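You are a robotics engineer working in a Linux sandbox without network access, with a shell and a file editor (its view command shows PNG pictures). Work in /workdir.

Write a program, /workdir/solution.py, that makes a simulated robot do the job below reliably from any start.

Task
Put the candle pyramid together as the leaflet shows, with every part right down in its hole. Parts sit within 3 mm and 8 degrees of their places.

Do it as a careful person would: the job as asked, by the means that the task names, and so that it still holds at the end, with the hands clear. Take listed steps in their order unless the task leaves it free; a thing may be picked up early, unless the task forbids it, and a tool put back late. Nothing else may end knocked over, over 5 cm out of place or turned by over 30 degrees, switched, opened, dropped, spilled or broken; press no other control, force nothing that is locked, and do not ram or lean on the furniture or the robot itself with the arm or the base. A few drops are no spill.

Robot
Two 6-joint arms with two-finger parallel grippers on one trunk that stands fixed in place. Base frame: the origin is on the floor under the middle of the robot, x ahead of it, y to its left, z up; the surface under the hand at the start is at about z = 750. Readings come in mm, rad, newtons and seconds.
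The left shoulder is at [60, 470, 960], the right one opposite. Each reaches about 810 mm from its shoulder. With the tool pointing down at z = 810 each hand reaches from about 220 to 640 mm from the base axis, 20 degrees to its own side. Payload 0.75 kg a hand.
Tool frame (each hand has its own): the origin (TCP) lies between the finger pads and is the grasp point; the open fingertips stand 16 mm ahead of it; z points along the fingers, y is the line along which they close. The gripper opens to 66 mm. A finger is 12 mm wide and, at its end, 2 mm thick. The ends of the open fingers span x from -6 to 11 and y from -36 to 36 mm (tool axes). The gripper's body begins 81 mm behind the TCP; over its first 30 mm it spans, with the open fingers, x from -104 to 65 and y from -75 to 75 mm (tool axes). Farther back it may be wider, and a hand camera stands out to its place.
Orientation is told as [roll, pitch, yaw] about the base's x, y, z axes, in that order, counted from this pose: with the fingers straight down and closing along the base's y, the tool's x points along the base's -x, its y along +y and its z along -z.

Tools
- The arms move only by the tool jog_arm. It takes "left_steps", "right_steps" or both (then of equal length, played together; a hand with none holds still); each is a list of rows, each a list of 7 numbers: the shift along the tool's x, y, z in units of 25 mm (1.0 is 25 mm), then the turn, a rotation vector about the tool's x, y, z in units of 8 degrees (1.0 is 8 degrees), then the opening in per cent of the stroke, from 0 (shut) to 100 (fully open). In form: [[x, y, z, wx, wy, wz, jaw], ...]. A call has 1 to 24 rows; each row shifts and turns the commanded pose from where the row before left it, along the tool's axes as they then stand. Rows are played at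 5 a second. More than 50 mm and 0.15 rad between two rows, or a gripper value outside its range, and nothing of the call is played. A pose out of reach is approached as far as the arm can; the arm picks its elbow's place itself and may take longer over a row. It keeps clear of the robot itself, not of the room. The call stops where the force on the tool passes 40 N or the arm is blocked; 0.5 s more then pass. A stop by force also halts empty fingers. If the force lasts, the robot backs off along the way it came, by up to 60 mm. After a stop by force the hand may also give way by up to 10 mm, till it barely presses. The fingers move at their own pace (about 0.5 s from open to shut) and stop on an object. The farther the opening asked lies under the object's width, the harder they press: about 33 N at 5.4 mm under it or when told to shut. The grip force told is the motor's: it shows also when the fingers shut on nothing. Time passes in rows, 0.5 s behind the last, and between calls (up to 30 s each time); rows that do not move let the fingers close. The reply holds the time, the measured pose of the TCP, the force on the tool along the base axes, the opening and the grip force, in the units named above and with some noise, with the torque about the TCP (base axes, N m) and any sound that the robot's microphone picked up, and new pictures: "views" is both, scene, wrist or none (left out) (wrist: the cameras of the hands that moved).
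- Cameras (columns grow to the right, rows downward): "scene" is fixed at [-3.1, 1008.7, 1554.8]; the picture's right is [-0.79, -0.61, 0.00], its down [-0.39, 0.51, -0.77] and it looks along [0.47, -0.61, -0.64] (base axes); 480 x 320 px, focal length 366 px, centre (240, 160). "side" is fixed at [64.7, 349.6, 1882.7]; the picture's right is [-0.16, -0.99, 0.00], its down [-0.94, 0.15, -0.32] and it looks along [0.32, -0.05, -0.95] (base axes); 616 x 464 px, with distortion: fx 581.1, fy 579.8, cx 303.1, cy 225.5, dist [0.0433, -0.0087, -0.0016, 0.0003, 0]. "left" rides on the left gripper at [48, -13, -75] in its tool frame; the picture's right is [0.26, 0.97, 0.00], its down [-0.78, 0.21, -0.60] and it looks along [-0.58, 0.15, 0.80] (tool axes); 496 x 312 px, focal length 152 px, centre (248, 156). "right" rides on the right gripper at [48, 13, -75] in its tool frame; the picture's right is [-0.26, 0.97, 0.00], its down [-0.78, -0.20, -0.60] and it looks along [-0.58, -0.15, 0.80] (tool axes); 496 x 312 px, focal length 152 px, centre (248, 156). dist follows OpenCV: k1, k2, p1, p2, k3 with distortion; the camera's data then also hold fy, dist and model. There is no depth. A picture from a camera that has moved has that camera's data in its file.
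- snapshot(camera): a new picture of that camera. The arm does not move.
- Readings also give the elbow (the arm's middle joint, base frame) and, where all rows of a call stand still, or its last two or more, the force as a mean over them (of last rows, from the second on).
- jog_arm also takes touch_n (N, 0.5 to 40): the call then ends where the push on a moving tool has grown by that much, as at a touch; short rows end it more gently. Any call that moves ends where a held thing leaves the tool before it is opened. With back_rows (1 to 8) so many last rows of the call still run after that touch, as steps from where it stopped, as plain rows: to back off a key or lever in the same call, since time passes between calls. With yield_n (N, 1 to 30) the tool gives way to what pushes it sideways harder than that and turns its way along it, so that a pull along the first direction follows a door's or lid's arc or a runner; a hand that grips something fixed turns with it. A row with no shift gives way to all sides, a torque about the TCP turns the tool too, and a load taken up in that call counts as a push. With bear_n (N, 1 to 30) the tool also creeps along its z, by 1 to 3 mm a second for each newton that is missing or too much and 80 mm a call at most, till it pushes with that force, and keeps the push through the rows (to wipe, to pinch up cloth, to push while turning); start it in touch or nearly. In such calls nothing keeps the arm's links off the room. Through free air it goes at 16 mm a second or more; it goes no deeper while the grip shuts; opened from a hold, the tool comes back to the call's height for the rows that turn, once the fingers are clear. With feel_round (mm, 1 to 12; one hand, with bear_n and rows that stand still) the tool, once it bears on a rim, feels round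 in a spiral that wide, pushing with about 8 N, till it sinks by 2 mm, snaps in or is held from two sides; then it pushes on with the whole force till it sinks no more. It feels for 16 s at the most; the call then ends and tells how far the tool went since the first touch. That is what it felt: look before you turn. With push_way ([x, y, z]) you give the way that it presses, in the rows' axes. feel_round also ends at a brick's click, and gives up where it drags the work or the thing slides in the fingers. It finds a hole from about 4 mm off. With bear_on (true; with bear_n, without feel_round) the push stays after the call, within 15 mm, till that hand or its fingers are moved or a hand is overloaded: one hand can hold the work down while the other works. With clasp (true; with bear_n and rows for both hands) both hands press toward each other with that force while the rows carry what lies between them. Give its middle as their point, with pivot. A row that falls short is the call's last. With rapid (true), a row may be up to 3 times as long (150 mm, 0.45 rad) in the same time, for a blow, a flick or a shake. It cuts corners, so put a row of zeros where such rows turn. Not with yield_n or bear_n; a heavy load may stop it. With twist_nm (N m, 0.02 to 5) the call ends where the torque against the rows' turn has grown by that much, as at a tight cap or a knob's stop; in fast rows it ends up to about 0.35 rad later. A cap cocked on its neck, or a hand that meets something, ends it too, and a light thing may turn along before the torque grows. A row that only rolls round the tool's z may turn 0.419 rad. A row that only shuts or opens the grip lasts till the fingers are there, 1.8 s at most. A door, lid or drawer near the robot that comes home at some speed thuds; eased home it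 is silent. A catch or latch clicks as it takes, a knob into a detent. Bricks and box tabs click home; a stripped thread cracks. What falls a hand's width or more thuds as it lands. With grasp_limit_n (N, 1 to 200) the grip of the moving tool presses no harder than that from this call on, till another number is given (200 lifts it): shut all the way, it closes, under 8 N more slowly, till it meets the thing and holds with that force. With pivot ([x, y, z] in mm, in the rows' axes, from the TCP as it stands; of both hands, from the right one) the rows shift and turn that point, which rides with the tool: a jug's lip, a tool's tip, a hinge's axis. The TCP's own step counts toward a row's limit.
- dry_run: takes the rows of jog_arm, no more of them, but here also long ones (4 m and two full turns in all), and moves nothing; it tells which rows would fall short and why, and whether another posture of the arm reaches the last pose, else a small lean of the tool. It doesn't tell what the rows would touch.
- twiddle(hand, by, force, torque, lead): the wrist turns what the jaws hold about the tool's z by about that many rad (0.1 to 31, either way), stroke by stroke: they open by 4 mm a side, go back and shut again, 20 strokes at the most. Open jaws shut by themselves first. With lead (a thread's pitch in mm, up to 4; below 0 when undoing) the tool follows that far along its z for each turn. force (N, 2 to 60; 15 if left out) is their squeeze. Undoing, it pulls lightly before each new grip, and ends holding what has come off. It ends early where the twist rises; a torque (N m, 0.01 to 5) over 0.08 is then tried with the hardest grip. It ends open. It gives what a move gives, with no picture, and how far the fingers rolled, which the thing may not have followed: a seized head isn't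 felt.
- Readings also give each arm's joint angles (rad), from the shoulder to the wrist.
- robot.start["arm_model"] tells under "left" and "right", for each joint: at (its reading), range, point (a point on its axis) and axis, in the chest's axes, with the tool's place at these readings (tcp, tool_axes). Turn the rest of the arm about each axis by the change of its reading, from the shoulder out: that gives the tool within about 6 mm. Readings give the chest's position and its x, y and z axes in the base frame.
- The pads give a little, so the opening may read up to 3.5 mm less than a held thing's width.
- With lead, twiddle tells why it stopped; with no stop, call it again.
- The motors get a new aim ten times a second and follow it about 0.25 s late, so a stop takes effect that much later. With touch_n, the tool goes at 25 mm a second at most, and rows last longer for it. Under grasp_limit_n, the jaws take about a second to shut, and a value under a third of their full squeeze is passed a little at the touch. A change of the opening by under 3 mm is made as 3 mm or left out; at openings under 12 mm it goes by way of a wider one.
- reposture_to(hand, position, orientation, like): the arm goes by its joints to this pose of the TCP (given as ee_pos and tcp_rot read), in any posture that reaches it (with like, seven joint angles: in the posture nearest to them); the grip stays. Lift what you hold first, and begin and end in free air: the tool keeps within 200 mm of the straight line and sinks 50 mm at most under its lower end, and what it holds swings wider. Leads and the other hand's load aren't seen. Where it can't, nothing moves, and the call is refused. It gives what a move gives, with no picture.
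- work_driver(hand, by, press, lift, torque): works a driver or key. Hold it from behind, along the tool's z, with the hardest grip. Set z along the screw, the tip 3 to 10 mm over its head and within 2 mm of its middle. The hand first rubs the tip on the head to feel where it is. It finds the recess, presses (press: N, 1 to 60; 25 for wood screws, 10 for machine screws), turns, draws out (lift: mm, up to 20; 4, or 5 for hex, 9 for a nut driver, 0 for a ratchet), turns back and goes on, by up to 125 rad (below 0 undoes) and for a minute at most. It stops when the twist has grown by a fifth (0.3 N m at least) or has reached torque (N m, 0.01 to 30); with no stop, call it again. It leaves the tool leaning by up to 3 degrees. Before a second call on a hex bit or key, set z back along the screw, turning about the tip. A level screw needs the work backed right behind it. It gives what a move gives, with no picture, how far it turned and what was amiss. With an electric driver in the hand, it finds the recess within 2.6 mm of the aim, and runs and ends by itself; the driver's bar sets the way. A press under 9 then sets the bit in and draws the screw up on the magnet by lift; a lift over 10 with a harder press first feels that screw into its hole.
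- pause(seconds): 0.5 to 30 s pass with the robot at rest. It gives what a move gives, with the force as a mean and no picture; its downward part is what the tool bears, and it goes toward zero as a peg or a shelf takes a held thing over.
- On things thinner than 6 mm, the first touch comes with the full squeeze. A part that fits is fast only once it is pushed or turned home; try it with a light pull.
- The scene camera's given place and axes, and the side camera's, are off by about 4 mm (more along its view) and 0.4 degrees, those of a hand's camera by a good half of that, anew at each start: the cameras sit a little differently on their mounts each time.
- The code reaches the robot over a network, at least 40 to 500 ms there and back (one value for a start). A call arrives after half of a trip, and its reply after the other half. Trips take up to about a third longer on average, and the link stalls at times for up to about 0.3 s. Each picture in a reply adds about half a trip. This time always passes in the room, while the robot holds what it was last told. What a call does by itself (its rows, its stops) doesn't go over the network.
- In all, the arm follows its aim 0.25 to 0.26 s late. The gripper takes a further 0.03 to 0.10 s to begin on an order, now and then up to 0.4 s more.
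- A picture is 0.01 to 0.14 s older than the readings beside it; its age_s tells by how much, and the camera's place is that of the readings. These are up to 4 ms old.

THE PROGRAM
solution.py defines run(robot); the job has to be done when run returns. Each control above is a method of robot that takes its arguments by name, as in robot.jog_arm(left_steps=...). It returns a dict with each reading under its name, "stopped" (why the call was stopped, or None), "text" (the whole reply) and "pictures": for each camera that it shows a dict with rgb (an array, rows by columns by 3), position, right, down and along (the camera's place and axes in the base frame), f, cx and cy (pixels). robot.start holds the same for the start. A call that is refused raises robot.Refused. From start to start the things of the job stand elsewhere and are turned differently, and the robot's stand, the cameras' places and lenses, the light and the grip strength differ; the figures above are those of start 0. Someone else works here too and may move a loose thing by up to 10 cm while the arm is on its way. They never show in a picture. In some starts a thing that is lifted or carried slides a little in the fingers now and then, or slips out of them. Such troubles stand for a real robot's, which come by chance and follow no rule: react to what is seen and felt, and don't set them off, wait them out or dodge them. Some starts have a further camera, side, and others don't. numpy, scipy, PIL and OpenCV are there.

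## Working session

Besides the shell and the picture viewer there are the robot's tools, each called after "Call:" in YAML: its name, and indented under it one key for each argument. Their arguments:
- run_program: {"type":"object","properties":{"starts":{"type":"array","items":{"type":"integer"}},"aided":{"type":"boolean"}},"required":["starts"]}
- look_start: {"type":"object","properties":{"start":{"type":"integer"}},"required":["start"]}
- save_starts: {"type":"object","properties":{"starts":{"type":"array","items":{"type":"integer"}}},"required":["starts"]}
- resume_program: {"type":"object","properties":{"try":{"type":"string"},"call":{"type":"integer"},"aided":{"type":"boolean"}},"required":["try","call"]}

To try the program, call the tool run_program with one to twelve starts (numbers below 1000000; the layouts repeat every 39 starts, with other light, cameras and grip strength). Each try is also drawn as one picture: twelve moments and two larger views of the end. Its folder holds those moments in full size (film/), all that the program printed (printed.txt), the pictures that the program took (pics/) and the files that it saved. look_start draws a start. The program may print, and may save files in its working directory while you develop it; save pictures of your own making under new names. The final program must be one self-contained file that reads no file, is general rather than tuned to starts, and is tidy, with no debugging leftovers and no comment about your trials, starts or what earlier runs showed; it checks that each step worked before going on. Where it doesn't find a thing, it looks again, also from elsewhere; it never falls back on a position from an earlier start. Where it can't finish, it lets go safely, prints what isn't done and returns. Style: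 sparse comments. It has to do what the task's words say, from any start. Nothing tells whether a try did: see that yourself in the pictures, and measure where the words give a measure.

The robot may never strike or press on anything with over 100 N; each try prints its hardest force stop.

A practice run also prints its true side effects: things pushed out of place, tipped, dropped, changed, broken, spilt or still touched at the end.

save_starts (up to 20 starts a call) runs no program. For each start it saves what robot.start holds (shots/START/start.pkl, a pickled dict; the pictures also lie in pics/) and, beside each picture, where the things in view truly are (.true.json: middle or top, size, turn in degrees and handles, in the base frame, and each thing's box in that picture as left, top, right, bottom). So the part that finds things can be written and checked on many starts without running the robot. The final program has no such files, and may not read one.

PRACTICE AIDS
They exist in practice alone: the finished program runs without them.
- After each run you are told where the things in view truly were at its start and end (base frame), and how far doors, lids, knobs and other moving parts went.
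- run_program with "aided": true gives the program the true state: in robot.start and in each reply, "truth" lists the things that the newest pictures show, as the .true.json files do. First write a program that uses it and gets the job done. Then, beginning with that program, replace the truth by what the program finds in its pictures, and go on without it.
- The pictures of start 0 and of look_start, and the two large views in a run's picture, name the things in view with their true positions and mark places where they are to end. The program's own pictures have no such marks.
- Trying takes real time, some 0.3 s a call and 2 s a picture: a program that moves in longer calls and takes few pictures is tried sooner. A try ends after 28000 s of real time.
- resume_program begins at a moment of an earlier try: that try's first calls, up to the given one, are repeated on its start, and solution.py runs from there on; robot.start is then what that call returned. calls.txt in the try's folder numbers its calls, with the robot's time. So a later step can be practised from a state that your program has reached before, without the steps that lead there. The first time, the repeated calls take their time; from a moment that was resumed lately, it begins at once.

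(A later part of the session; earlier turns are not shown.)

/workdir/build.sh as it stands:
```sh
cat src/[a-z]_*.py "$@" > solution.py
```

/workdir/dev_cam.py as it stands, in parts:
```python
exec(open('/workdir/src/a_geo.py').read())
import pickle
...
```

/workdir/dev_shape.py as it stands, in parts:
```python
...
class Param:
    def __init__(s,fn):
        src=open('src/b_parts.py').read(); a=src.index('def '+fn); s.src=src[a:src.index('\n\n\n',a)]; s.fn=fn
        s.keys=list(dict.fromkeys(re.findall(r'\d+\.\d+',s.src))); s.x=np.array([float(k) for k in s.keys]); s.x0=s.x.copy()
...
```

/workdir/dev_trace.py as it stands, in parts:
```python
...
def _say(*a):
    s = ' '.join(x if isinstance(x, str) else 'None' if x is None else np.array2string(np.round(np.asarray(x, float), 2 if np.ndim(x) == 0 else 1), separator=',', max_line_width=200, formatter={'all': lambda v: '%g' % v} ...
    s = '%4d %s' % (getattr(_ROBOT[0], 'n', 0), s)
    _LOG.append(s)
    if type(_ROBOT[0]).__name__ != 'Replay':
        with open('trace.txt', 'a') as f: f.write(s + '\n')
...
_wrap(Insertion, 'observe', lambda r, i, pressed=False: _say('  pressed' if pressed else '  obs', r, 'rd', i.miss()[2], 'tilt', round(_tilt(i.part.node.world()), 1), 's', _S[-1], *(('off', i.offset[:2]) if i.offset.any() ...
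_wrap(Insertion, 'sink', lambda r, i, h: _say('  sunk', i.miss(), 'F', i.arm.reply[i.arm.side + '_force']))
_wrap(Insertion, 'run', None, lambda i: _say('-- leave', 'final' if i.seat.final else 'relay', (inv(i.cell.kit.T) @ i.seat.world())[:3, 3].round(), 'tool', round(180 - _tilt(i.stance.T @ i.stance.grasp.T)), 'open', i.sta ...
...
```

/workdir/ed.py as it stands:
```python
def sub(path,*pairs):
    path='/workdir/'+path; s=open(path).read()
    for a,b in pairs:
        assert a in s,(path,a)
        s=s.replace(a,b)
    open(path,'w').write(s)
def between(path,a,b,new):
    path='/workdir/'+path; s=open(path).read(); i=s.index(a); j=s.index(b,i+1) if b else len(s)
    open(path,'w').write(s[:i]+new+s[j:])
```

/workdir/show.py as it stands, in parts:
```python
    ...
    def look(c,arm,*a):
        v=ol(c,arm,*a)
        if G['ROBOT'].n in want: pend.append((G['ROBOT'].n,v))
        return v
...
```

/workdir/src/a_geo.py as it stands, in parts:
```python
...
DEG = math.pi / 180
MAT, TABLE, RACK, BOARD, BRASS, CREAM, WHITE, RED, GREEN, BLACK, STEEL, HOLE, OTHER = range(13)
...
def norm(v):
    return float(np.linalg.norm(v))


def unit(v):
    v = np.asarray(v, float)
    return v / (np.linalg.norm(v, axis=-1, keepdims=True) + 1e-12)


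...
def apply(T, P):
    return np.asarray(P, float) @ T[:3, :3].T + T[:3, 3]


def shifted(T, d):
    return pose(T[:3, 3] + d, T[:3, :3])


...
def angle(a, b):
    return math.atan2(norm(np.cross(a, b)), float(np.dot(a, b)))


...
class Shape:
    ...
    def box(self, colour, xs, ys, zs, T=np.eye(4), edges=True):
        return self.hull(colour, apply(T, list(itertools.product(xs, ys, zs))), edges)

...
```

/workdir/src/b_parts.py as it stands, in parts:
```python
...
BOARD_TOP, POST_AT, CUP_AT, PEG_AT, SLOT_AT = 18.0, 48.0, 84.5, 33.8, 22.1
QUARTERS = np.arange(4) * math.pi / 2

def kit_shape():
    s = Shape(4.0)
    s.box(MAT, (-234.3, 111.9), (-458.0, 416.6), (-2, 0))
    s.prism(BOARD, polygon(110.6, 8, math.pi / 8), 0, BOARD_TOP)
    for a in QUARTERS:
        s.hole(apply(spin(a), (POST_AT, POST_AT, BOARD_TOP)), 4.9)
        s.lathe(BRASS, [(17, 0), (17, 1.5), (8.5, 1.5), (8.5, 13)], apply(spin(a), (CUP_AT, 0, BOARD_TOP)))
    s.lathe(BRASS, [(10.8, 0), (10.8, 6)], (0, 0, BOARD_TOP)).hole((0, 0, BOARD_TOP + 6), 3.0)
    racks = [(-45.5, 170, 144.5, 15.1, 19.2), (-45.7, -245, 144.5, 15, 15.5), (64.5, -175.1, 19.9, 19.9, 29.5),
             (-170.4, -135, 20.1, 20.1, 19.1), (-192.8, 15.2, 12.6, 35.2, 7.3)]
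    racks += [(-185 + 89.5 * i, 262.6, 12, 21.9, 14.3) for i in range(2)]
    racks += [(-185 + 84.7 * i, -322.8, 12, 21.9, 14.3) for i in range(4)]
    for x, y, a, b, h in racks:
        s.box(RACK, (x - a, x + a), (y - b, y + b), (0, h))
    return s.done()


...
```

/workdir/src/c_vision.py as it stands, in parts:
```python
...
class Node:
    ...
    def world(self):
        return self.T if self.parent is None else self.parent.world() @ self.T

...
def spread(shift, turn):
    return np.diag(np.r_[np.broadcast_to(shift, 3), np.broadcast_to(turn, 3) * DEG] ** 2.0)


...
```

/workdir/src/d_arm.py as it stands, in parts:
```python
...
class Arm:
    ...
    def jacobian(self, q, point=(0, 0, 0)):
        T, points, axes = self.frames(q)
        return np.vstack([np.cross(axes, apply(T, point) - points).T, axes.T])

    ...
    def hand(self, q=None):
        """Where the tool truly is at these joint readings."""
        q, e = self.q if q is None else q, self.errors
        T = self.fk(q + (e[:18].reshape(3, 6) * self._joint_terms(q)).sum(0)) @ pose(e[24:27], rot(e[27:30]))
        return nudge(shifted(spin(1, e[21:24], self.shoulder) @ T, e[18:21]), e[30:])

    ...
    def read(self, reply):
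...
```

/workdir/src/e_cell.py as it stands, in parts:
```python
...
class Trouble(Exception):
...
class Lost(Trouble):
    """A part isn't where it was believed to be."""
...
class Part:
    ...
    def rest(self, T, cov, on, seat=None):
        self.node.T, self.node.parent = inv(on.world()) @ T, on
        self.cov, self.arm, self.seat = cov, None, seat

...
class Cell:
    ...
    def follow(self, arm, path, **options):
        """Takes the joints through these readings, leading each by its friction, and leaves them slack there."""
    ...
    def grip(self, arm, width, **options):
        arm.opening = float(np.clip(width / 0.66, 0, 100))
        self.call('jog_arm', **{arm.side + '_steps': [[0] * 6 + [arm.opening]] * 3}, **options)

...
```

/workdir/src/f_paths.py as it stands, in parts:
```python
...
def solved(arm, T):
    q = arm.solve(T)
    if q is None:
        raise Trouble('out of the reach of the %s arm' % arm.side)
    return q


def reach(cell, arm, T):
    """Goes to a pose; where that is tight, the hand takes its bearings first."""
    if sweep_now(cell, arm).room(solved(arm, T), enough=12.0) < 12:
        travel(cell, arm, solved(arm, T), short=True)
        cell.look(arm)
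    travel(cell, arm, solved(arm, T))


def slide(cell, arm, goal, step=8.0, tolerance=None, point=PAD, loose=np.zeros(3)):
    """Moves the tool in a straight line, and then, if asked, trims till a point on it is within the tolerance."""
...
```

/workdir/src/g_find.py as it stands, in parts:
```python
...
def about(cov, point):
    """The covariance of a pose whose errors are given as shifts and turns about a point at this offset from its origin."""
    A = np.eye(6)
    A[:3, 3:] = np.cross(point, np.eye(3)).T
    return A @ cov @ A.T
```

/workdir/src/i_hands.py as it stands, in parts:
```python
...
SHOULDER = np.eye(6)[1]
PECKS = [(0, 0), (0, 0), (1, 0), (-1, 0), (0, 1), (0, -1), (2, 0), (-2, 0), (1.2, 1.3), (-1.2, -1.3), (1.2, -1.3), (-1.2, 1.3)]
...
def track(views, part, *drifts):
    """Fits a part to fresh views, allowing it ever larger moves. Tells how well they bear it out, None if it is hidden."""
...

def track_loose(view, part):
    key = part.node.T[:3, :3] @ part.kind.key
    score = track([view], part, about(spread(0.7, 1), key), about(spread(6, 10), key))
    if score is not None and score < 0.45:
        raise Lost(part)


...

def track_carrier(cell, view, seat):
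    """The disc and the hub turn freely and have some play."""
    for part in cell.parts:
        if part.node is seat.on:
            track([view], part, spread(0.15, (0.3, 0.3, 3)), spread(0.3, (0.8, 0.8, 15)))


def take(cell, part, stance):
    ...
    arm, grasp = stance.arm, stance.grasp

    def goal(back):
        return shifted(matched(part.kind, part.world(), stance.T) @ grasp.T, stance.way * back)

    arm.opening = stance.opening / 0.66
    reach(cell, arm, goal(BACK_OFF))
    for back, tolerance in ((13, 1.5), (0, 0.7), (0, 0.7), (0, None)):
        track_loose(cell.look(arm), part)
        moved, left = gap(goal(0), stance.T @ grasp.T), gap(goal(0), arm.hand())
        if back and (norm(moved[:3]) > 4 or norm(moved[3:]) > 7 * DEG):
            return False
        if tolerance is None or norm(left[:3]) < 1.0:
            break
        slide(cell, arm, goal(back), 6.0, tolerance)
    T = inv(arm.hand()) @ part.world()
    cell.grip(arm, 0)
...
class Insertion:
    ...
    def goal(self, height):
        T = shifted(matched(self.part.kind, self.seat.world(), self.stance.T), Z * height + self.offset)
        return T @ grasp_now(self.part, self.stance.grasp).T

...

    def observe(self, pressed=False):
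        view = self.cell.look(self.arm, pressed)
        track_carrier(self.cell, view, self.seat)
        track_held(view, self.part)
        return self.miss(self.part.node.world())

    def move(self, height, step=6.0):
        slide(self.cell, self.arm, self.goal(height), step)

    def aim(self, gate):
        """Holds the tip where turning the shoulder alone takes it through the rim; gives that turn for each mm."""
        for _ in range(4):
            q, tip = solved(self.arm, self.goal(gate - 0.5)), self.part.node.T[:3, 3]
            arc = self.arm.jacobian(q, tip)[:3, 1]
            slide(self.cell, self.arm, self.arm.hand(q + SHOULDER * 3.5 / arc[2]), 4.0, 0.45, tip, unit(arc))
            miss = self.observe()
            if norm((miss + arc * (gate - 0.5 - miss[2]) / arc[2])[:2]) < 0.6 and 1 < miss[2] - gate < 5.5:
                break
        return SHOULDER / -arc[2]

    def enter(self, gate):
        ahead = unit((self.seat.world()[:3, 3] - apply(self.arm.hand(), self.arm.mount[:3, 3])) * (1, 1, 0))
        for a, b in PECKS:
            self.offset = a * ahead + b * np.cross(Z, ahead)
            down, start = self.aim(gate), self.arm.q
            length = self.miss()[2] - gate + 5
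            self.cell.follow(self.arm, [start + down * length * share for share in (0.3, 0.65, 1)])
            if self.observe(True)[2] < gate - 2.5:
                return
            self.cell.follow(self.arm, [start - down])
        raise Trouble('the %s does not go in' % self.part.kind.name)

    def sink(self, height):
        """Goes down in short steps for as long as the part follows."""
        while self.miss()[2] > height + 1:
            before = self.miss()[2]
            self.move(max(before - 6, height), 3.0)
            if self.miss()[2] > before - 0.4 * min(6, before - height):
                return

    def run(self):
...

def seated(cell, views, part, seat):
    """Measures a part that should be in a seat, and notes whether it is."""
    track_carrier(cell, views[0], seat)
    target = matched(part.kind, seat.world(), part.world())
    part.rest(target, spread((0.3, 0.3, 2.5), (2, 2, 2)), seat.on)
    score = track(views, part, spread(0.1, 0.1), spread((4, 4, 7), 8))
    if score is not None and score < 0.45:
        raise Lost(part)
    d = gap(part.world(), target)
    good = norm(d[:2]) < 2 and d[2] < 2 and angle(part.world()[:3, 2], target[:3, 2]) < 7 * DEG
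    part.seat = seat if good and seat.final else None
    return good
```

```bash
cd /workdir && cat src/g_find.py src/h_plan.py dev.py dev_log.py show.py ed.py
```

```text
# ---------------------------------------------------------------- finding parts

class Evidence:
    """For each material, how much better it would explain a view's pixels than the known things do."""

    LOG = np.round(50 * np.log(np.arange(256) / 255 + 0.15)).astype(np.int8)

    def __init__(self, view):
        self.view = view
        self.v, self.u = np.mgrid[0:view.rgb.shape[0]:2, 0:view.rgb.shape[1]:2]
        self.depth, self.colour = np.full(self.u.shape, 1e4, np.float32), np.full(self.u.shape, OTHER, np.uint8)
        self.add(view.bodies)

    def add(self, bodies):
        view, around = self.view, np.ones((3, 3), np.uint8)
        rays = view.rays(np.c_[self.u.ravel(), self.v.ravel()] + 0.5)
        depth, colour, _ = (a.reshape(self.u.shape) for a in cast([(b.shape, b.world()) for b in bodies], view.eye(), rays))
        nearer = depth < self.depth
        self.depth[nearer], self.colour[nearer] = depth[nearer], colour[nearer]
        self.free = cv2.erode(self.depth, around)
        colour, match = self.colour.repeat(2, 0).repeat(2, 1)[:len(view.rgb), :view.rgb.shape[1]], self.LOG[view.match]
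        known = np.full(colour.shape, -100, np.int8)
        for c in np.unique(colour):
            near = cv2.dilate((colour == c).astype(np.uint8), around) > 0
            known[near] = np.maximum(known[near], match[c][near] if c != OTHER else -35)
        self.gain = np.clip(match - known, -50, 50)

    def at(self, P, colours):
        """Gain at these points, the weight of the view there and the way to the camera."""
        uv, depth = self.view.project(P)
        u, v = (np.clip(uv[..., k] + 0.5, 0, self.view.size[k] - 1).astype(int) for k in (0, 1))
        sight = self.view.eye() - P
        far = np.sqrt(dot(sight, sight))
        seen = self.view.inside(uv, 0) & (depth > 20) & (far < self.free[v // 2, u // 2] + 6 + 0.03 * far)
        weight = seen * np.minimum(2 * self.view.f[0] / np.maximum(depth, 20), 1.8)
        return self.gain[colours, v, u] / 50, weight, sight / far[..., None]


LOW, PITCH = np.array([-300, -480, -10]), np.array([4, 4, 6])
VOXELS = (LOW + np.moveaxis(np.mgrid[:125, :235, :20], 0, -1) * PITCH).astype(np.float32)


class Finder:
    """Searches some views for parts that aren't known yet."""

    def __init__(self, cell, views):
        self.cell, self.views = cell, cell.dress(views)
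        self.evidence = [Evidence(view) for view in views]

    def score(self, kind, poses):
        """How well poses on the kit explain the views, from about -1 to 1."""
        poses = self.cell.kit.T @ poses
        P = kind.skin @ poses[:, :3, :3].transpose(0, 2, 1) + poses[:, None, :3, 3]
        N = kind.normals @ poses[:, :3, :3].transpose(0, 2, 1)
        total = weight = 0
        for e in self.evidence:
            if e.at(P[::7, ::9], MAT)[1].any():
                gain, seen, sight = e.at(P, kind.colours)
                w = seen * np.maximum(dot(N, sight), 0)
                total, weight = total + (w * gain).sum(1), weight + w.sum(1)
        return total / (weight + 0.08 * len(kind.skin)) + np.zeros(len(poses))

    def climb(self, kind, T, shift, turn):
        for scale in (1, 0.8, 0.6, 0.4, 0.25):
            d = RNG.normal(size=(120, 6)) * RNG.uniform(0.2, 1.2, (120, 1)) * scale
            d[0] = 0
            key = T @ pose(kind.key)
            poses = np.array([nudge(key, x) for x in d * np.r_[shift, np.radians(turn)]]) @ pose(-kind.key)
            score = self.score(kind, poses)
            T = poses[score.argmax()]
        return score.max(), T

    def volume(self, colour):
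        """The views' mean gain for a material at each voxel over the kit."""
        P = apply(self.cell.kit.T, VOXELS).astype(np.float32)
        total, weight = np.zeros((2, *P.shape[:3]), np.float32)
        for k in range(P.shape[2]):
            for e in self.evidence:
                gain, seen, _ = e.at(P[:, :, k], colour)
                total[:, :, k] += gain * seen
                weight[:, :, k] += seen
        return np.pad(np.moveaxis(total / (weight + 0.7), 2, 0), ((0, 0), (40, 40), (40, 40)), constant_values=-0.3)

    def guesses(self, kind, most=8):
        """The best poses among all that the part may rest in."""
        volume, points = self.volume(kind.colour), kind.skin[kind.colours == kind.colour][:40] - kind.key
        nx, ny = VOXELS.shape[:2]
        best, which, poses = np.full((nx, ny), -np.inf), np.zeros((nx, ny), int), []
        for R, level in itertools.product(kind.rests, (-7, 0, BOARD_TOP)):
            height = level - ((kind.points - kind.key) @ R[2]).min()
            for turn in range(0, 360 // (kind.folds or (1 if R[2, 2] < 0.99 else 360)), 12):
                Q = rot(Z * turn * DEG) @ R
                cells = np.rint((points @ Q.T + (height - LOW[2]) * Z) / PITCH).astype(int) + (40, 40, 0)
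                heat = sum(volume[k, i:i + nx, j:j + ny] for i, j, k in cells if 0 <= k < len(volume)) / len(cells)
                which[heat > best], best = len(poses), np.maximum(best, heat)
                poses.append(pose(height * Z - Q @ kind.key, Q))
        peaks = np.argwhere((best == cv2.dilate(best, np.ones((9, 9)))) & (best > 0))
        peaks = sorted(map(tuple, peaks), key=lambda p: -best[p])[:most]
        return [shifted(poses[which[p]], VOXELS[p][0] * (1, 1, 0)) for p in peaks]

    def confirm(self, kind, T, cov):
        """Fits a guess to the edges; gives the part and how well the views bear it out."""
        part = Part(kind, self.cell.kit.T @ T, cov, self.cell.kit)
        for view in self.views:
            view.bodies.append(part.node)
        views = nearest_views(self.views, part, 4)
        prior = about(cov, T[:3, :3] @ kind.key)
        part.cov = fit(views, [part.node], {part.node: (T, prior)}, ROUGH[2:] + FINE[:3])[part.node]
        edges, count = support(views, [part.node])
        for view in self.views:
            view.bodies.remove(part.node)
        colour = self.score(kind, part.node.T[None])[0]
        clash = any(p.kind.shape.distance(apply(inv(p.world()) @ part.world(), kind.points)).min() < -4
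                    for p in self.cell.parts)
        return part, 0 if clash or count < 15 or colour < 0.0 else edges + 0.5 * colour

    def accept(self, part):
        self.cell.parts.append(part)
        self.cell.dress(self.views)
        for e in self.evidence:
            e.add([part.node])

    def missing(self, kind):
        return kind.count - sum(part.kind is kind for part in self.cell.parts)

    def search(self):
        for kind in KINDS:
            for T, _ in kind.holders if kind not in (FIR, SNOWMAN) else ():
                if self.missing(kind) and self.score(kind, T[None])[0] > -0.1:
                    part, quality = self.confirm(kind, T, spread(1.5, 1.5))
                    if quality > 0.75:
                        self.accept(part)
        for least in (0.95, 0.68):
            for kind in KINDS:
                guesses = self.guesses(kind) + [T for T, _ in kind.holders] if self.missing(kind) else []
                while self.missing(kind):
                    climbed = sorted((self.climb(kind, T, (4, 4, 4), (7, 7, 7)) for T in guesses
                                      if self.score(kind, T[None])[0] > 0), key=lambda c: -c[0])
                    tried = [self.confirm(kind, U, spread(4, 7)) for score, T in climbed[:4] if score > 0.1
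                             for U in kind.look_alikes(T)]
                    part, quality = max(tried, key=lambda t: t[1], default=(None, 0))
                    if quality < least:
                        break
                    self.accept(part)


def nearest_views(views, part, most):
    """The views that show a part best."""
    rated = []
    for view in views:
        count = len(Edges(view, [part.node]).uv)
        if count > 8:
            rated.append((count * (1 if view.hand else 0.3), len(rated), view))
    return [view for _, _, view in sorted(rated, reverse=True)[:most]]


def about(cov, point):
    """The covariance of a pose whose errors are given as shifts and turns about a point at this offset from its origin."""
    A = np.eye(6)
    A[:3, 3:] = np.cross(point, np.eye(3)).T
    return A @ cov @ A.T


# ---------------------------------------------------------------- choosing grasps

BACK_OFF, HOVER = 40.0, 16.0


def awkwardness(arm, q):
    near_limit = np.maximum(0.25 - np.minimum(q - arm.low, arm.high - q), 0).sum()
    return 6 * near_limit + 0.35 * abs(q[3]) + 0.12 * abs(q[5]) + 3 * max(0.75 - q[2], 0) + 2 * max(0.5 - q[4], 0)


class Stance:
    """How an arm takes or leaves a part: the grasp, the part's pose, the opening and the clear way in and out."""

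    def __init__(self, site, grasp, T, opening, way, cost):
        self.arm, self.rise = site.arm, site.rise
        self.grasp, self.T, self.opening, self.way, self.cost = grasp, T, opening, way, cost


def clearance(cell, part, T, within=10.0):
    """The least distance of a part at this pose from the kit and the other parts."""
    P = apply(T, part.kind.points)
    bodies = [(KIT, cell.kit.T), (ROOM, cell.room.T)] + [(p.kind.shape, p.world()) for p in cell.parts if p is not part]
    return min(shape.distance(apply(inv(U), P), within).min() for shape, U in bodies)


class Site:
    """A pose of a part, with the stances that an arm has there. `rise` is how far the part is lifted out or lowered in."""

    def __init__(self, cell, arm, part, T, rise=10.0, spins=None):
        self.cell, self.arm, self.part, self.T = cell, arm, part, T
        self.rise = next((h for h in np.arange(rise, 160, 6) if clearance(cell, part, shifted(T, Z * h)) > 6), 160)
        self.spins, self.ignore = part.kind.spins() if spins is None else spins, [part]
        self.sweeps, self.reached, self.best = {}, {}, {}

    def sweep(self, width, with_part):
        if (width, with_part) not in self.sweeps:
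            extra = [(self.part.kind.shape, self.T)] if with_part else []
            self.sweeps[width, with_part] = Sweep(self.cell, self.arm, width, None, self.ignore, extra, alone=True)
        return self.sweeps[width, with_part]

    def reachable(self, grasp):
        if grasp not in self.reached:
            arm, found = self.arm, []
            for a in self.spins:
                q = arm.ik(self.T @ spin(a) @ grasp.T)
                if q is not None and (q > arm.low).all() and (q < arm.high).all():
                    found.append((awkwardness(arm, q), a))
            self.reached[grasp] = sorted(found)
        return self.reached[grasp]

    def bound(self, grasp):
        found = self.reachable(grasp)
        return found[0][0] if found else math.inf

    def stance(self, grasp):
        if grasp not in self.best:
            best = None
            for cost, a in self.reachable(grasp):
                if best and cost >= best.cost:
                    break
                found = self.check(grasp, self.T @ spin(a), cost)
                if found and (best is None or found.cost < best.cost):
                    best = found
            self.best[grasp] = best
        return self.best[grasp]

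    def room(self, sweep, hand, moves, enough):
        """The least room of the hand at these shifts of its pose; negative where the arm doesn't reach."""
        for move in moves:
            T = shifted(hand, move)
            q = self.arm.solve(T)
            enough = -9.0 if q is None else sweep.room(q, T, enough)
            if enough < 0:
                break
        return enough

    def check(self, grasp, T, cost):
        hand = T @ grasp.T
        lifts = np.outer(np.linspace(0, self.rise, 2 + int(self.rise / 15)), Z)
        held = self.room(self.sweep(grasp.width, False), hand, lifts, 6.0)
        best = None
        for spare, extra in ((20, 0), (13, 0.4), (8, 1)) if held >= 0 else ():
            opening = min(grasp.width + spare, 66)
            for way in (-hand[:3, 2], unit(Z - hand[:3, 2]), Z):
                room = self.room(self.sweep(opening, True), hand, np.outer((0, 0.25, 0.6, 1), way * BACK_OFF), held)
                if room >= 0:
                    total = cost + extra + 3 * (1 - room / 6) ** 2
                    if best is None or total < best.cost:
                        best = Stance(self, grasp, T, opening, way, total)
                    if room >= 2:
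                        return best
        return best


def transfer(source, target, limit=math.inf):
    """The cheapest grasp that works at both sites: its cost and the two stances."""
    best = None
    bounds = [(g.cost + source.bound(g) + target.bound(g), k) for k, g in enumerate(source.part.kind.grasps)]
    for bound, k in sorted(bounds):
        if bound >= limit:
            break
        grasp = source.part.kind.grasps[k]
        take = source.stance(grasp)
        leave = take and target.stance(grasp)
        if leave and grasp.cost + take.cost + leave.cost < limit:
            limit = grasp.cost + take.cost + leave.cost
            best = limit, take, leave
    return best


def seats_of(cell, kind):
    """Where parts of this kind belong."""
    home = {part.kind: part.node for part in cell.parts if part.seat}
    if kind in (FIR, SNOWMAN):
        return [Seat(pose((x, 0, 19.3)), [8], home[DISC], True) for x in (PEG_AT, -PEG_AT)]
    if kind is VANE:
        return [Seat(spin(k * math.pi / 3) @ pose((SLOT_AT, 0, 146.2)), [15], home[HUB], True) for k in range(6)]
    at, gates = {DISC: ((0, 0, 6.9), [18.7]), POST: ((POST_AT, POST_AT, 3), [15]), CROSS: ((0, 0, 127), [18.5]),
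                 CANDLE: ((CUP_AT, 0, 19.5), [11.5]), HUB: ((0, 0, 38.5), [99, 17.4])}[kind]
    return [Seat(pose(apply(spin(a), at)), gates, cell.kit, True) for a in QUARTERS[:kind.count]]


def vacant(cell, part, seats):
    others = [p.world()[:3, 3] for p in cell.parts if p is not part]
    return [seat for seat in seats if all(norm(seat.world()[:3, 3] - at) > 9 for at in others)]


def holders_of(cell, part):
    seats = vacant(cell, part, [Seat(T, [depth], cell.kit) for T, depth in part.kind.holders])
    return [seat for seat in seats if clearance(cell, part, shifted(seat.world(), Z * (seat.gates[0] + 8))) > 4]


def site_at(cell, arm, part, seat):
    return Site(cell, arm, part, seat.world(), seat.gates[0] + HOVER if seat.gates else HOVER, None if seat.gates else [0.0])
import glob, pickle, sys, time, os
exec(compile(''.join(open(f).read() for f in sorted(glob.glob('/workdir/src/?_*.py'))),'all.py','exec'))
import offl
from mont import montage
np.set_printoptions(suppress=True,linewidth=200,precision=2)
def rec(run):
    f=open(f'{run}/rec.pkl','rb'); out=[]
    try:
        while 1: out.append(pickle.load(f))
    except EOFError: return out
def dec(o):
    if isinstance(o,dict) and o.get('pictures'): o=dict(o,pictures={c:dict(p,rgb=cv2.imdecode(p['rgb'],1)) if p['rgb'].ndim<3 else p for c,p in o['pictures'].items()})
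    return o
def draw(view,targets=None,sc=2,crop=None,dots=True):
    im=cv2.resize((255*(view.rgb/255.)**0.8).astype(np.uint8),None,fx=sc,fy=sc,interpolation=cv2.INTER_CUBIC)
    e=Edges(view,[b for b in view.bodies if b.shape not in (ROOM,LINK,PALM)] if targets is None else targets)
    if len(e.uv) and dots:
        r,q=e.search(2)
        for uv,a,b in zip(e.uv,r,q):
            u,v=np.round((uv+0.5)*sc-0.5).astype(int); im[v-(sc>1.5):v+1,u-(sc>1.5):u+1]=(0,255,255) if abs(a)<.9 and b>.25 else (255,0,255)
    if crop: im=im[int(crop[1]*sc):int(crop[3]*sc),int(crop[0]*sc):int(crop[2]*sc)].copy()
    return im
class Done(BaseException): pass
class Replay:
    class Refused(Exception): pass
    def __init__(s,run,stop=None): s.R=rec(run); s.start=dec(s.R[0][2]); s.n=0; s.stop=stop or len(s.R)-1; s.bad=0
    def __getattr__(s,name):
        def f(**k):
            if s.n>=s.stop: raise Done()
            s.n+=1; n,kk,o=s.R[s.n]
            if n!=name or set(k)!=set(kk) or any(np.shape(k[a])!=np.shape(kk[a]) for a in k):
                if not s.bad: print('DIVERGED at',s.n,name,n)
                s.bad+=1
                if n!=name: raise Done()
            if isinstance(o,str): raise s.Refused(o)
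            return dec(o)
        return f
def replay(run,stop=None,patch=None,quiet=True,src=None):
    import io,contextlib
    G={'__name__':'sol'}; exec(compile(open(src or run+'/solution.py').read(),'sol.py','exec'),G); r=Replay(run,stop); G['ROBOT']=r
    if patch: patch(G)
    cwd=os.getcwd(); os.chdir('/tmp')
    try:
        with contextlib.redirect_stdout(io.StringIO() if quiet else sys.stdout): G['run'](r)
    except Done as e:
        tb=e.__traceback__; G['FRAMES']=[]
        while tb: G['FRAMES'].append(tb.tb_frame); tb=tb.tb_next
    except Exception as e: print('ended by',repr(e))
    finally: os.chdir(cwd)
    if r.bad: print('diverged',r.bad)
    return G


import pickle as _pk, time as _tm
class _Rec:
    def __init__(s, robot):
        s._r, s.start, s.Refused, s._f, s.n = robot, robot.start, robot.Refused, open('rec.pkl', 'wb'), 0
        s._put('start', {}, robot.start)
    def _put(s, name, k, o):
        if isinstance(o, dict) and o.get('pictures'):
            o = dict(o, pictures={c: dict(p, rgb=cv2.imencode('.png', p['rgb'])[1]) for c, p in o['pictures'].items()})
        _pk.dump((name, k, o), s._f); s._f.flush()
    def __getattr__(s, name):
        def f(**k):
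            s.n += 1
            try: o = getattr(s._r, name)(**k)
            except s.Refused as e: s._put(name, k, str(e)); raise
            s._put(name, k, o); return o
        return f
_run = run
def run(robot):
    _run(robot if type(robot).__name__ == 'Replay' else _Rec(robot))
exec(open('dev.py').read())
# show.py run calls [scale] [crop]: wrist views at these calls, with the model as it stood after the look was used
run=sys.argv[1]; want=[int(x) for x in sys.argv[2].split(',')]; sc=float(sys.argv[3]) if len(sys.argv)>3 else 1
crop=eval(sys.argv[4]) if len(sys.argv)>4 else None; ims=[]; labs=[]; pend=[]
def patch(G):
    ol=G['Cell'].look; oc=G['Cell'].call
    for k in ('Edges','ROOM','LINK','PALM'): globals()[k]=G[k]
    def look(c,arm,*a):
        v=ol(c,arm,*a)
        if G['ROBOT'].n in want: pend.append((G['ROBOT'].n,v))
        return v
    def call(c,*a,**k):
        flush(); return oc(c,*a,**k)
    G['Cell'].look=look; G['Cell'].call=call
def flush():
    while pend:
        n,v=pend.pop(); ims.append(draw(v,sc=sc,crop=crop,dots=not os.environ.get('RAW'))); labs.append(n)
replay(run,max(want),patch); flush()
montage(ims,max(1,min(len(ims),int(1500//ims[0].shape[1]))),labels=labs)
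def sub(path,*pairs):
    path='/workdir/'+path; s=open(path).read()
    for a,b in pairs:
        assert a in s,(path,a)
        s=s.replace(a,b)
    open(path,'w').write(s)
def between(path,a,b,new):
    path='/workdir/'+path; s=open(path).read(); i=s.index(a); j=s.index(b,i+1) if b else len(s)
    open(path,'w').write(s[:i]+new+s[j:])
```

```bash
cd /workdir && cat > /tmp/e1.py <<'EOF'
from ed import *
between('src/i_hands.py','def track_loose','def track_carrier','''def pin(view, part, point, excess):
    """Moves a part along the line of sight, where a picture tells least, till a point of it is lower by `excess`."""
    ray = unit(apply(part.node.world(), point) - view.eye())
    part.node.T = shifted(part.node.T, ray @ part.node.parent.world()[:3, :3] * excess / max(-ray[2], 0.5))


def hovering(part):
    """How far a loose part seems to be above its holder or the mat."""
    T = part.node.T
    for U, _ in part.kind.holders:
        if norm(T[:3, 3] - U[:3, 3]) < 5 and angle(T[:3, 2], U[:3, 2]) < 8 * DEG:
            return T[2, 3] - U[2, 3]
    x, _, z = apply(T, part.kind.points).T
    low = z[(x > MAT_X[0]) & (x < MAT_X[1])].min(initial=9.0)
    return low if abs(low) < 3 else 0.0


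def track_loose(cell, view, part):
    key = part.node.T[:3, :3] @ part.kind.key
    score = track([view], part, about(spread(0.3, 1), key), about(spread((6, 6, 1.5), 10), key))
    if score is not None and score < 0.45:
        raise Lost(part)
    if part.node.parent is cell.kit:
        pin(view, part, part.kind.key, 0.8 * hovering(part))


def track_held(view, part):
    """A held part keeps to the pads' plane; it may swing about their middle, or slide down between them."""
    pad, down = PAD - part.node.T[:3, 3], np.r_[part.arm.hand()[2, :3] * (1, 0, 1), 0, 0, 0]
    slip = np.outer(down, down)
    score = track([view], part, about(spread((0.12, 0.08, 0.12), 0.4) + 0.05 * slip, pad),
                  about(spread((0.5, 0.2, 0.5), (3, 8, 3)) + 12 * slip, pad))
    if score is not None and score < 0.4:
        score = track([view], part, about(spread(1, 1), pad), about(spread((4, 0.3, 4), (6, 30, 6)) + 40 * slip, pad))
    return score


''')
sub('src/i_hands.py',('track_loose(cell.look(arm), part)','track_loose(cell, cell.look(arm), part)'))
between('src/i_hands.py','    def observe','def seated','''    def observe(self, pressed=False):
        self.view = self.cell.look(self.arm, pressed)
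        track_carrier(self.cell, self.view, self.seat)
        track_held(self.view, self.part)
        return self.miss(self.part.node.world())

    def move(self, height, step=6.0):
        slide(self.cell, self.arm, self.goal(height), step)

    def aim(self, gate, hover):
        """Holds the tip where turning the shoulder alone takes it through the rim; gives that turn for each mm."""
        for _ in range(4):
            q, tip = solved(self.arm, self.goal(gate - 0.5)), self.part.node.T[:3, 3]
            arc = self.arm.jacobian(q, tip)[:3, 1]
            slide(self.cell, self.arm, self.arm.hand(q + SHOULDER * hover / arc[2]), 4.0, 0.45, tip, unit(arc))
            miss = self.observe()
            if norm((miss + arc * (gate - 0.5 - miss[2]) / arc[2])[:2]) < 0.6 and abs(miss[2] - gate - hover) < 2.5:
                break
        return SHOULDER / -arc[2]

    def enter(self, gate, floor):
        """Takes the tip through a rim and on to the height `floor`, or as near to that as it goes freely."""
        ahead = unit((self.seat.world()[:3, 3] - apply(self.arm.hand(), self.arm.mount[:3, 3])) * (1, 1, 0))
        for k, (a, b) in enumerate(PECKS):
            self.offset = a * ahead + b * np.cross(Z, ahead)
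            down, start = self.aim(gate, 3.5 if k else 5.0), self.arm.q
            length = self.miss()[2] - gate + 5
            self.cell.follow(self.arm, [start + down * length * share for share in (0.3, 0.65, 1)])
            height = self.observe(True)[2]
            if height < gate - 2.5:
                self.offset *= 0.5 * (norm(self.part.node.T[:3, 3] - PAD) < 80)
                if self.sink(floor):
                    return
                height = self.observe(True)[2]
                if height < max(gate - 6, floor + 2.5):
                    return
            if abs(height - gate) > 0.8:
                pin(self.view, self.part, np.zeros(3), 0.7 * (height - gate))
            self.cell.follow(self.arm, [start - down])
        raise Trouble('the %s does not go in' % self.part.kind.name)

    def sink(self, height):
        """Goes down in short steps for as long as the part follows. Tells whether it got there."""
        while self.miss()[2] > height + 1:
            before = self.miss()[2]
            self.move(max(before - 5, height), 3.0)
            if self.miss()[2] > max(before - 0.4 * min(5, before - height), height + 1):
                return False
        return True

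    def run(self):
        cell, arm, stance, gates = self.cell, self.arm, self.stance, self.seat.gates
        reach(cell, arm, self.goal(stance.rise))
        self.observe()
        for gate, floor in zip(gates, [g + HOVER for g in gates[1:]] + [0.5]):
            if self.miss()[2] > gate + HOVER + 8:
                self.move(gate + HOVER - 4, 5.0)
                self.observe()
            self.enter(gate, floor)
        if not gates:
            self.sink(0.0)
        T = shifted(self.part.world(), -Z * self.miss()[2])
        cell.grip(arm, stance.opening)
        self.part.rest(T, spread(0.5, 1), self.seat.on)
        slide(cell, arm, shifted(arm.hand(), stance.way * BACK_OFF), 6.0)


''')
sub('src/a_geo.py',('s.box(MAT, (-234.3, 111.9), (-458.0, 416.6), (-2, 0))','s.box(MAT, MAT_X, MAT_Y, (-2, 0))'),
 ('QUARTERS = np.arange(4)','MAT_X, MAT_Y = (-234.3, 111.9), (-458.0, 416.6)\nQUARTERS = np.arange(4)'))
sub('dev_trace.py',("_say('  sunk', i.miss()","_say('  sunk' if r else '  STUCK', i.miss()"))
EOF
python /tmp/e1.py && grep -n "def kit_shape" src/*.py && sh build.sh x6.py dev_trace.py dev_log.py && python -c "import ast;ast.parse(open('solution.py').read())"
```

```text
Traceback (most recent call last):
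  File "/tmp/e1.py", line 109, in <module>
    sub('src/a_geo.py',('s.box(MAT, (-234.3, 111.9), (-458.0, 416.6), (-2, 0))','s.box(MAT, MAT_X, MAT_Y, (-2, 0))'),
    ~~~^^^^^^^^^^^^^^^^^^^^^^^^^^^^^^^^^^^^^^^^^^^^^^^^^^^^^^^^^^^^^^^^^^^^^^^^^^^^^^^^^^^^^^^^^^^^^^^^^^^^^^^^^^^^^^
  File "/workdir/ed.py", line 4, in sub
    assert a in s,(path,a)
           ^^^^^^
AssertionError: ('/workdir/src/a_geo.py', 's.box(MAT, (-234.3, 111.9), (-458.0, 416.6), (-2, 0))')
```

```bash
cd /workdir && cat > /tmp/e1.py <<'EOF'
from ed import *
sub('src/b_parts.py',('s.box(MAT, (-234.3, 111.9), (-458.0, 416.6), (-2, 0))','s.box(MAT, MAT_X, MAT_Y, (-2, 0))'),
 ('QUARTERS = np.arange(4)','MAT_X, MAT_Y = (-234.3, 111.9), (-458.0, 416.6)\nQUARTERS = np.arange(4)'))
sub('dev_trace.py',("_say('  sunk', i.miss()","_say('  sunk' if r else '  STUCK', i.miss()"))
EOF
PYTHONPATH=. python /tmp/e1.py && sh build.sh x6.py dev_trace.py dev_log.py && python -c "exec(open('solution.py').read())"
```

```text
(no output)
```

Call:
run_program:
  starts: [22,35]
  aided: true

```text
start 22: the program crashed; ended at 1504 s after 944 calls; force stops 0; side effects: py candle0 is still touched; picture: runs/020_start22/film.png
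truly, at the start (base frame, mm): snow disc middle [355.0, 155.0, 787.0], turned -90.0 degrees; wooden fir middle [380.0, 382.0, 794.0], turned -167.0 degrees; wooden snowman middle [370.0, 302.0, 793.0], turned 32.0 degrees; turned post middle [360.0, 460.0, 838.0], turned -90.0 degrees; pyramid candle middle [360.0, 45.0, 797.0], turned -90.0 degrees; turned post middle [440.0, 460.0, 838.0], turned -90.0 degrees; pyramid candle middle [440.0, 45.0, 797.0], turned -90.0 degrees; turned post middle [520.0, 460.0, 838.0], turned -90.0 degrees; pyramid candle middle [520.0, 45.0, 797.0], turned -90.0 degrees; turned post middle [600.0, 460.0, 838.0], turned -90.0 degrees; pyramid candle middle [600.0, 45.0, 797.0], turned -90.0 degrees; cross frame middle [553.0, 608.0, 767.0], turned 81.0 degrees; hub shaft middle [589.0, 113.0, 848.0], turned -90.0 degrees; wooden vane middle [340.0, 594.0, 777.0], turned 90.0 degrees; wooden vane middle [430.0, 594.0, 777.0], turned 90.0 degrees; wooden vane middle [340.0, -75.0, 777.0], turned -90.0 degrees
truly, at the end (base frame, mm): snow disc middle [526.0, 289.0, 793.0], turned -62.0 degrees; wooden fir middle [542.0, 259.0, 821.0], turned 56.0 degrees; wooden snowman middle [509.0, 319.0, 820.0], turned 44.0 degrees; turned post middle [478.0, 337.0, 838.0], turned -110.0 degrees; pyramid candle middle [525.0, 201.0, 834.0], turned 5.0 degrees; turned post middle [478.0, 241.0, 838.0], turned -116.0 degrees; pyramid candle middle [609.0, 289.0, 819.0], turned -89.0 degrees; turned post middle [574.0, 337.0, 838.0], turned -97.0 degrees; pyramid candle middle [520.0, 45.0, 797.0], turned -90.0 degrees; turned post middle [574.0, 241.0, 838.0], turned -96.0 degrees; pyramid candle middle [600.0, 45.0, 797.0], turned -90.0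 degrees; cross frame middle [526.0, 289.0, 897.0], turned 0.0 degrees; hub shaft middle [589.0, 112.0, 848.0], turned -90.0 degrees; wooden vane middle [340.0, 594.0, 777.0], turned 90.0 degrees; wooden vane middle [430.0, 594.0, 777.0], turned 90.0 degrees; wooden vane middle [340.0, -75.0, 777.0], turned -90.0 degrees
parts 19
Traceback (most recent call last):
  File "solution.py", line 1863, in run
    _run(robot if type(robot).__name__ == 'Replay' else _Rec(robot))
    ~~~~^^^^^^^^^^^^^^^^^^^^^^^^^^^^^^^^^^^^^^^^^^^^^^^^^^^^^^^^^^^^
  File "solution.py", line 1799, in run
    Insertion(c, p, seat, b).run()
    ~~~~~~~~~~~~~~~~~~~~~~~~~~~~^^
  File "solution.py", line 1822, in g
    try: r = f(*a, **k)
             ~^^^^^^^^^
  File "solution.py", line 1744, in run
    self.enter(gate, floor)
    ~~~~~~~~~~^^^^^^^^^^^^^
  File "solution.py", line 1725, in enter
    raise Trouble('the %s does not go in' % self.part.kind.name)
<run_path>.Trouble: the candle does not go in

start 35: the program crashed; ended at 480 s after 347 calls; force stops 0; side effects: none; picture: runs/020_start35/film.png
truly, at the start (base frame, mm): snow disc middle [355.0, 105.0, 787.0], turned -90.0 degrees; wooden fir middle [333.0, 330.0, 794.0], turned 24.0 degrees; wooden snowman middle [504.0, 57.0, 793.0], turned 175.0 degrees; turned post middle [360.0, 410.0, 838.0], turned -90.0 degrees; pyramid candle middle [360.0, -5.0, 797.0], turned -90.0 degrees; turned post middle [440.0, 410.0, 838.0], turned -90.0 degrees; pyramid candle middle [440.0, -5.0, 797.0], turned -90.0 degrees; turned post middle [520.0, 410.0, 838.0], turned -90.0 degrees; pyramid candle middle [520.0, -5.0, 797.0], turned -90.0 degrees; turned post middle [600.0, 410.0, 838.0], turned -90.0 degrees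; pyramid candle middle [600.0, -5.0, 797.0], turned -90.0 degrees; cross frame middle [611.0, 515.0, 767.0], turned -16.0 degrees; hub shaft middle [589.0, 63.0, 848.0], turned -90.0 degrees; wooden vane middle [340.0, 544.0, 777.0], turned 90.0 degrees; wooden vane middle [430.0, 544.0, 777.0], turned 90.0 degrees; wooden vane middle [340.0, -125.0, 777.0], turned -90.0 degrees
truly, at the end (base frame, mm): snow disc middle [525.0, 240.0, 793.0], turned -70.0 degrees; wooden fir middle [537.0, 208.0, 821.0], turned -113.0 degrees; wooden snowman middle [514.0, 271.0, 820.0], turned -174.0 degrees; turned post middle [573.0, 288.0, 838.0], turned -99.0 degrees; pyramid candle middle [360.0, -5.0, 797.0], turned -90.0 degrees; turned post middle [573.0, 192.0, 838.0], turned -108.0 degrees; pyramid candle middle [440.0, -5.0, 797.0], turned -90.0 degrees; turned post middle [477.0, 192.0, 838.0], turned -108.0 degrees; pyramid candle middle [520.0, -5.0, 797.0], turned -90.0 degrees; turned post middle [477.0, 288.0, 839.0], turned -99.0 degrees; pyramid candle middle [600.0, -5.0, 797.0], turned -90.0 degrees; cross frame middle [611.0, 515.0, 767.0], turned -16.0 degrees; hub shaft middle [589.0, 63.0, 848.0], turned -90.0 degrees; wooden vane middle [340.0, 544.0, 777.0], turned 90.0 degrees; wooden vane middle [430.0, 544.0, 777.0], turned 90.0 degrees; wooden vane middle [340.0, -125.0, 777.0], turned -90.0 degrees
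parts 19
Traceback (most recent call last):
  File "solution.py", line 1863, in run
    _run(robot if type(robot).__name__ == 'Replay' else _Rec(robot))
    ~~~~^^^^^^^^^^^^^^^^^^^^^^^^^^^^^^^^^^^^^^^^^^^^^^^^^^^^^^^^^^^^
  File "solution.py", line 1798, in run
    if not take(c, p, a): continue
           ~~~~^^^^^^^^^
  File "solution.py", line 1822, in g
    try: r = f(*a, **k)
             ~^^^^^^^^^
  File "solution.py", line 1641, in take
    reach(cell, arm, goal(BACK_OFF))
    ~~~~~^^^^^^^^^^^^^^^^^^^^^^^^^^^
  File "solution.py", line 1217, in reach
    travel(cell, arm, solved(arm, T), short=True)
    ~~~~~~^^^^^^^^^^^^^^^^^^^^^^^^^^^^^^^^^^^^^^^
  File "solution.py", line 1196, in travel
    way, path = route(sweep, arm.q, goal), []
                ~~~~~^^^^^^^^^^^^^^^^^^^^
  File "solution.py", line 1188, in route
    raise Trouble('no clear way for the %s arm' % arm.side)
<run_path>.Trouble: no clear way for the left arm
```

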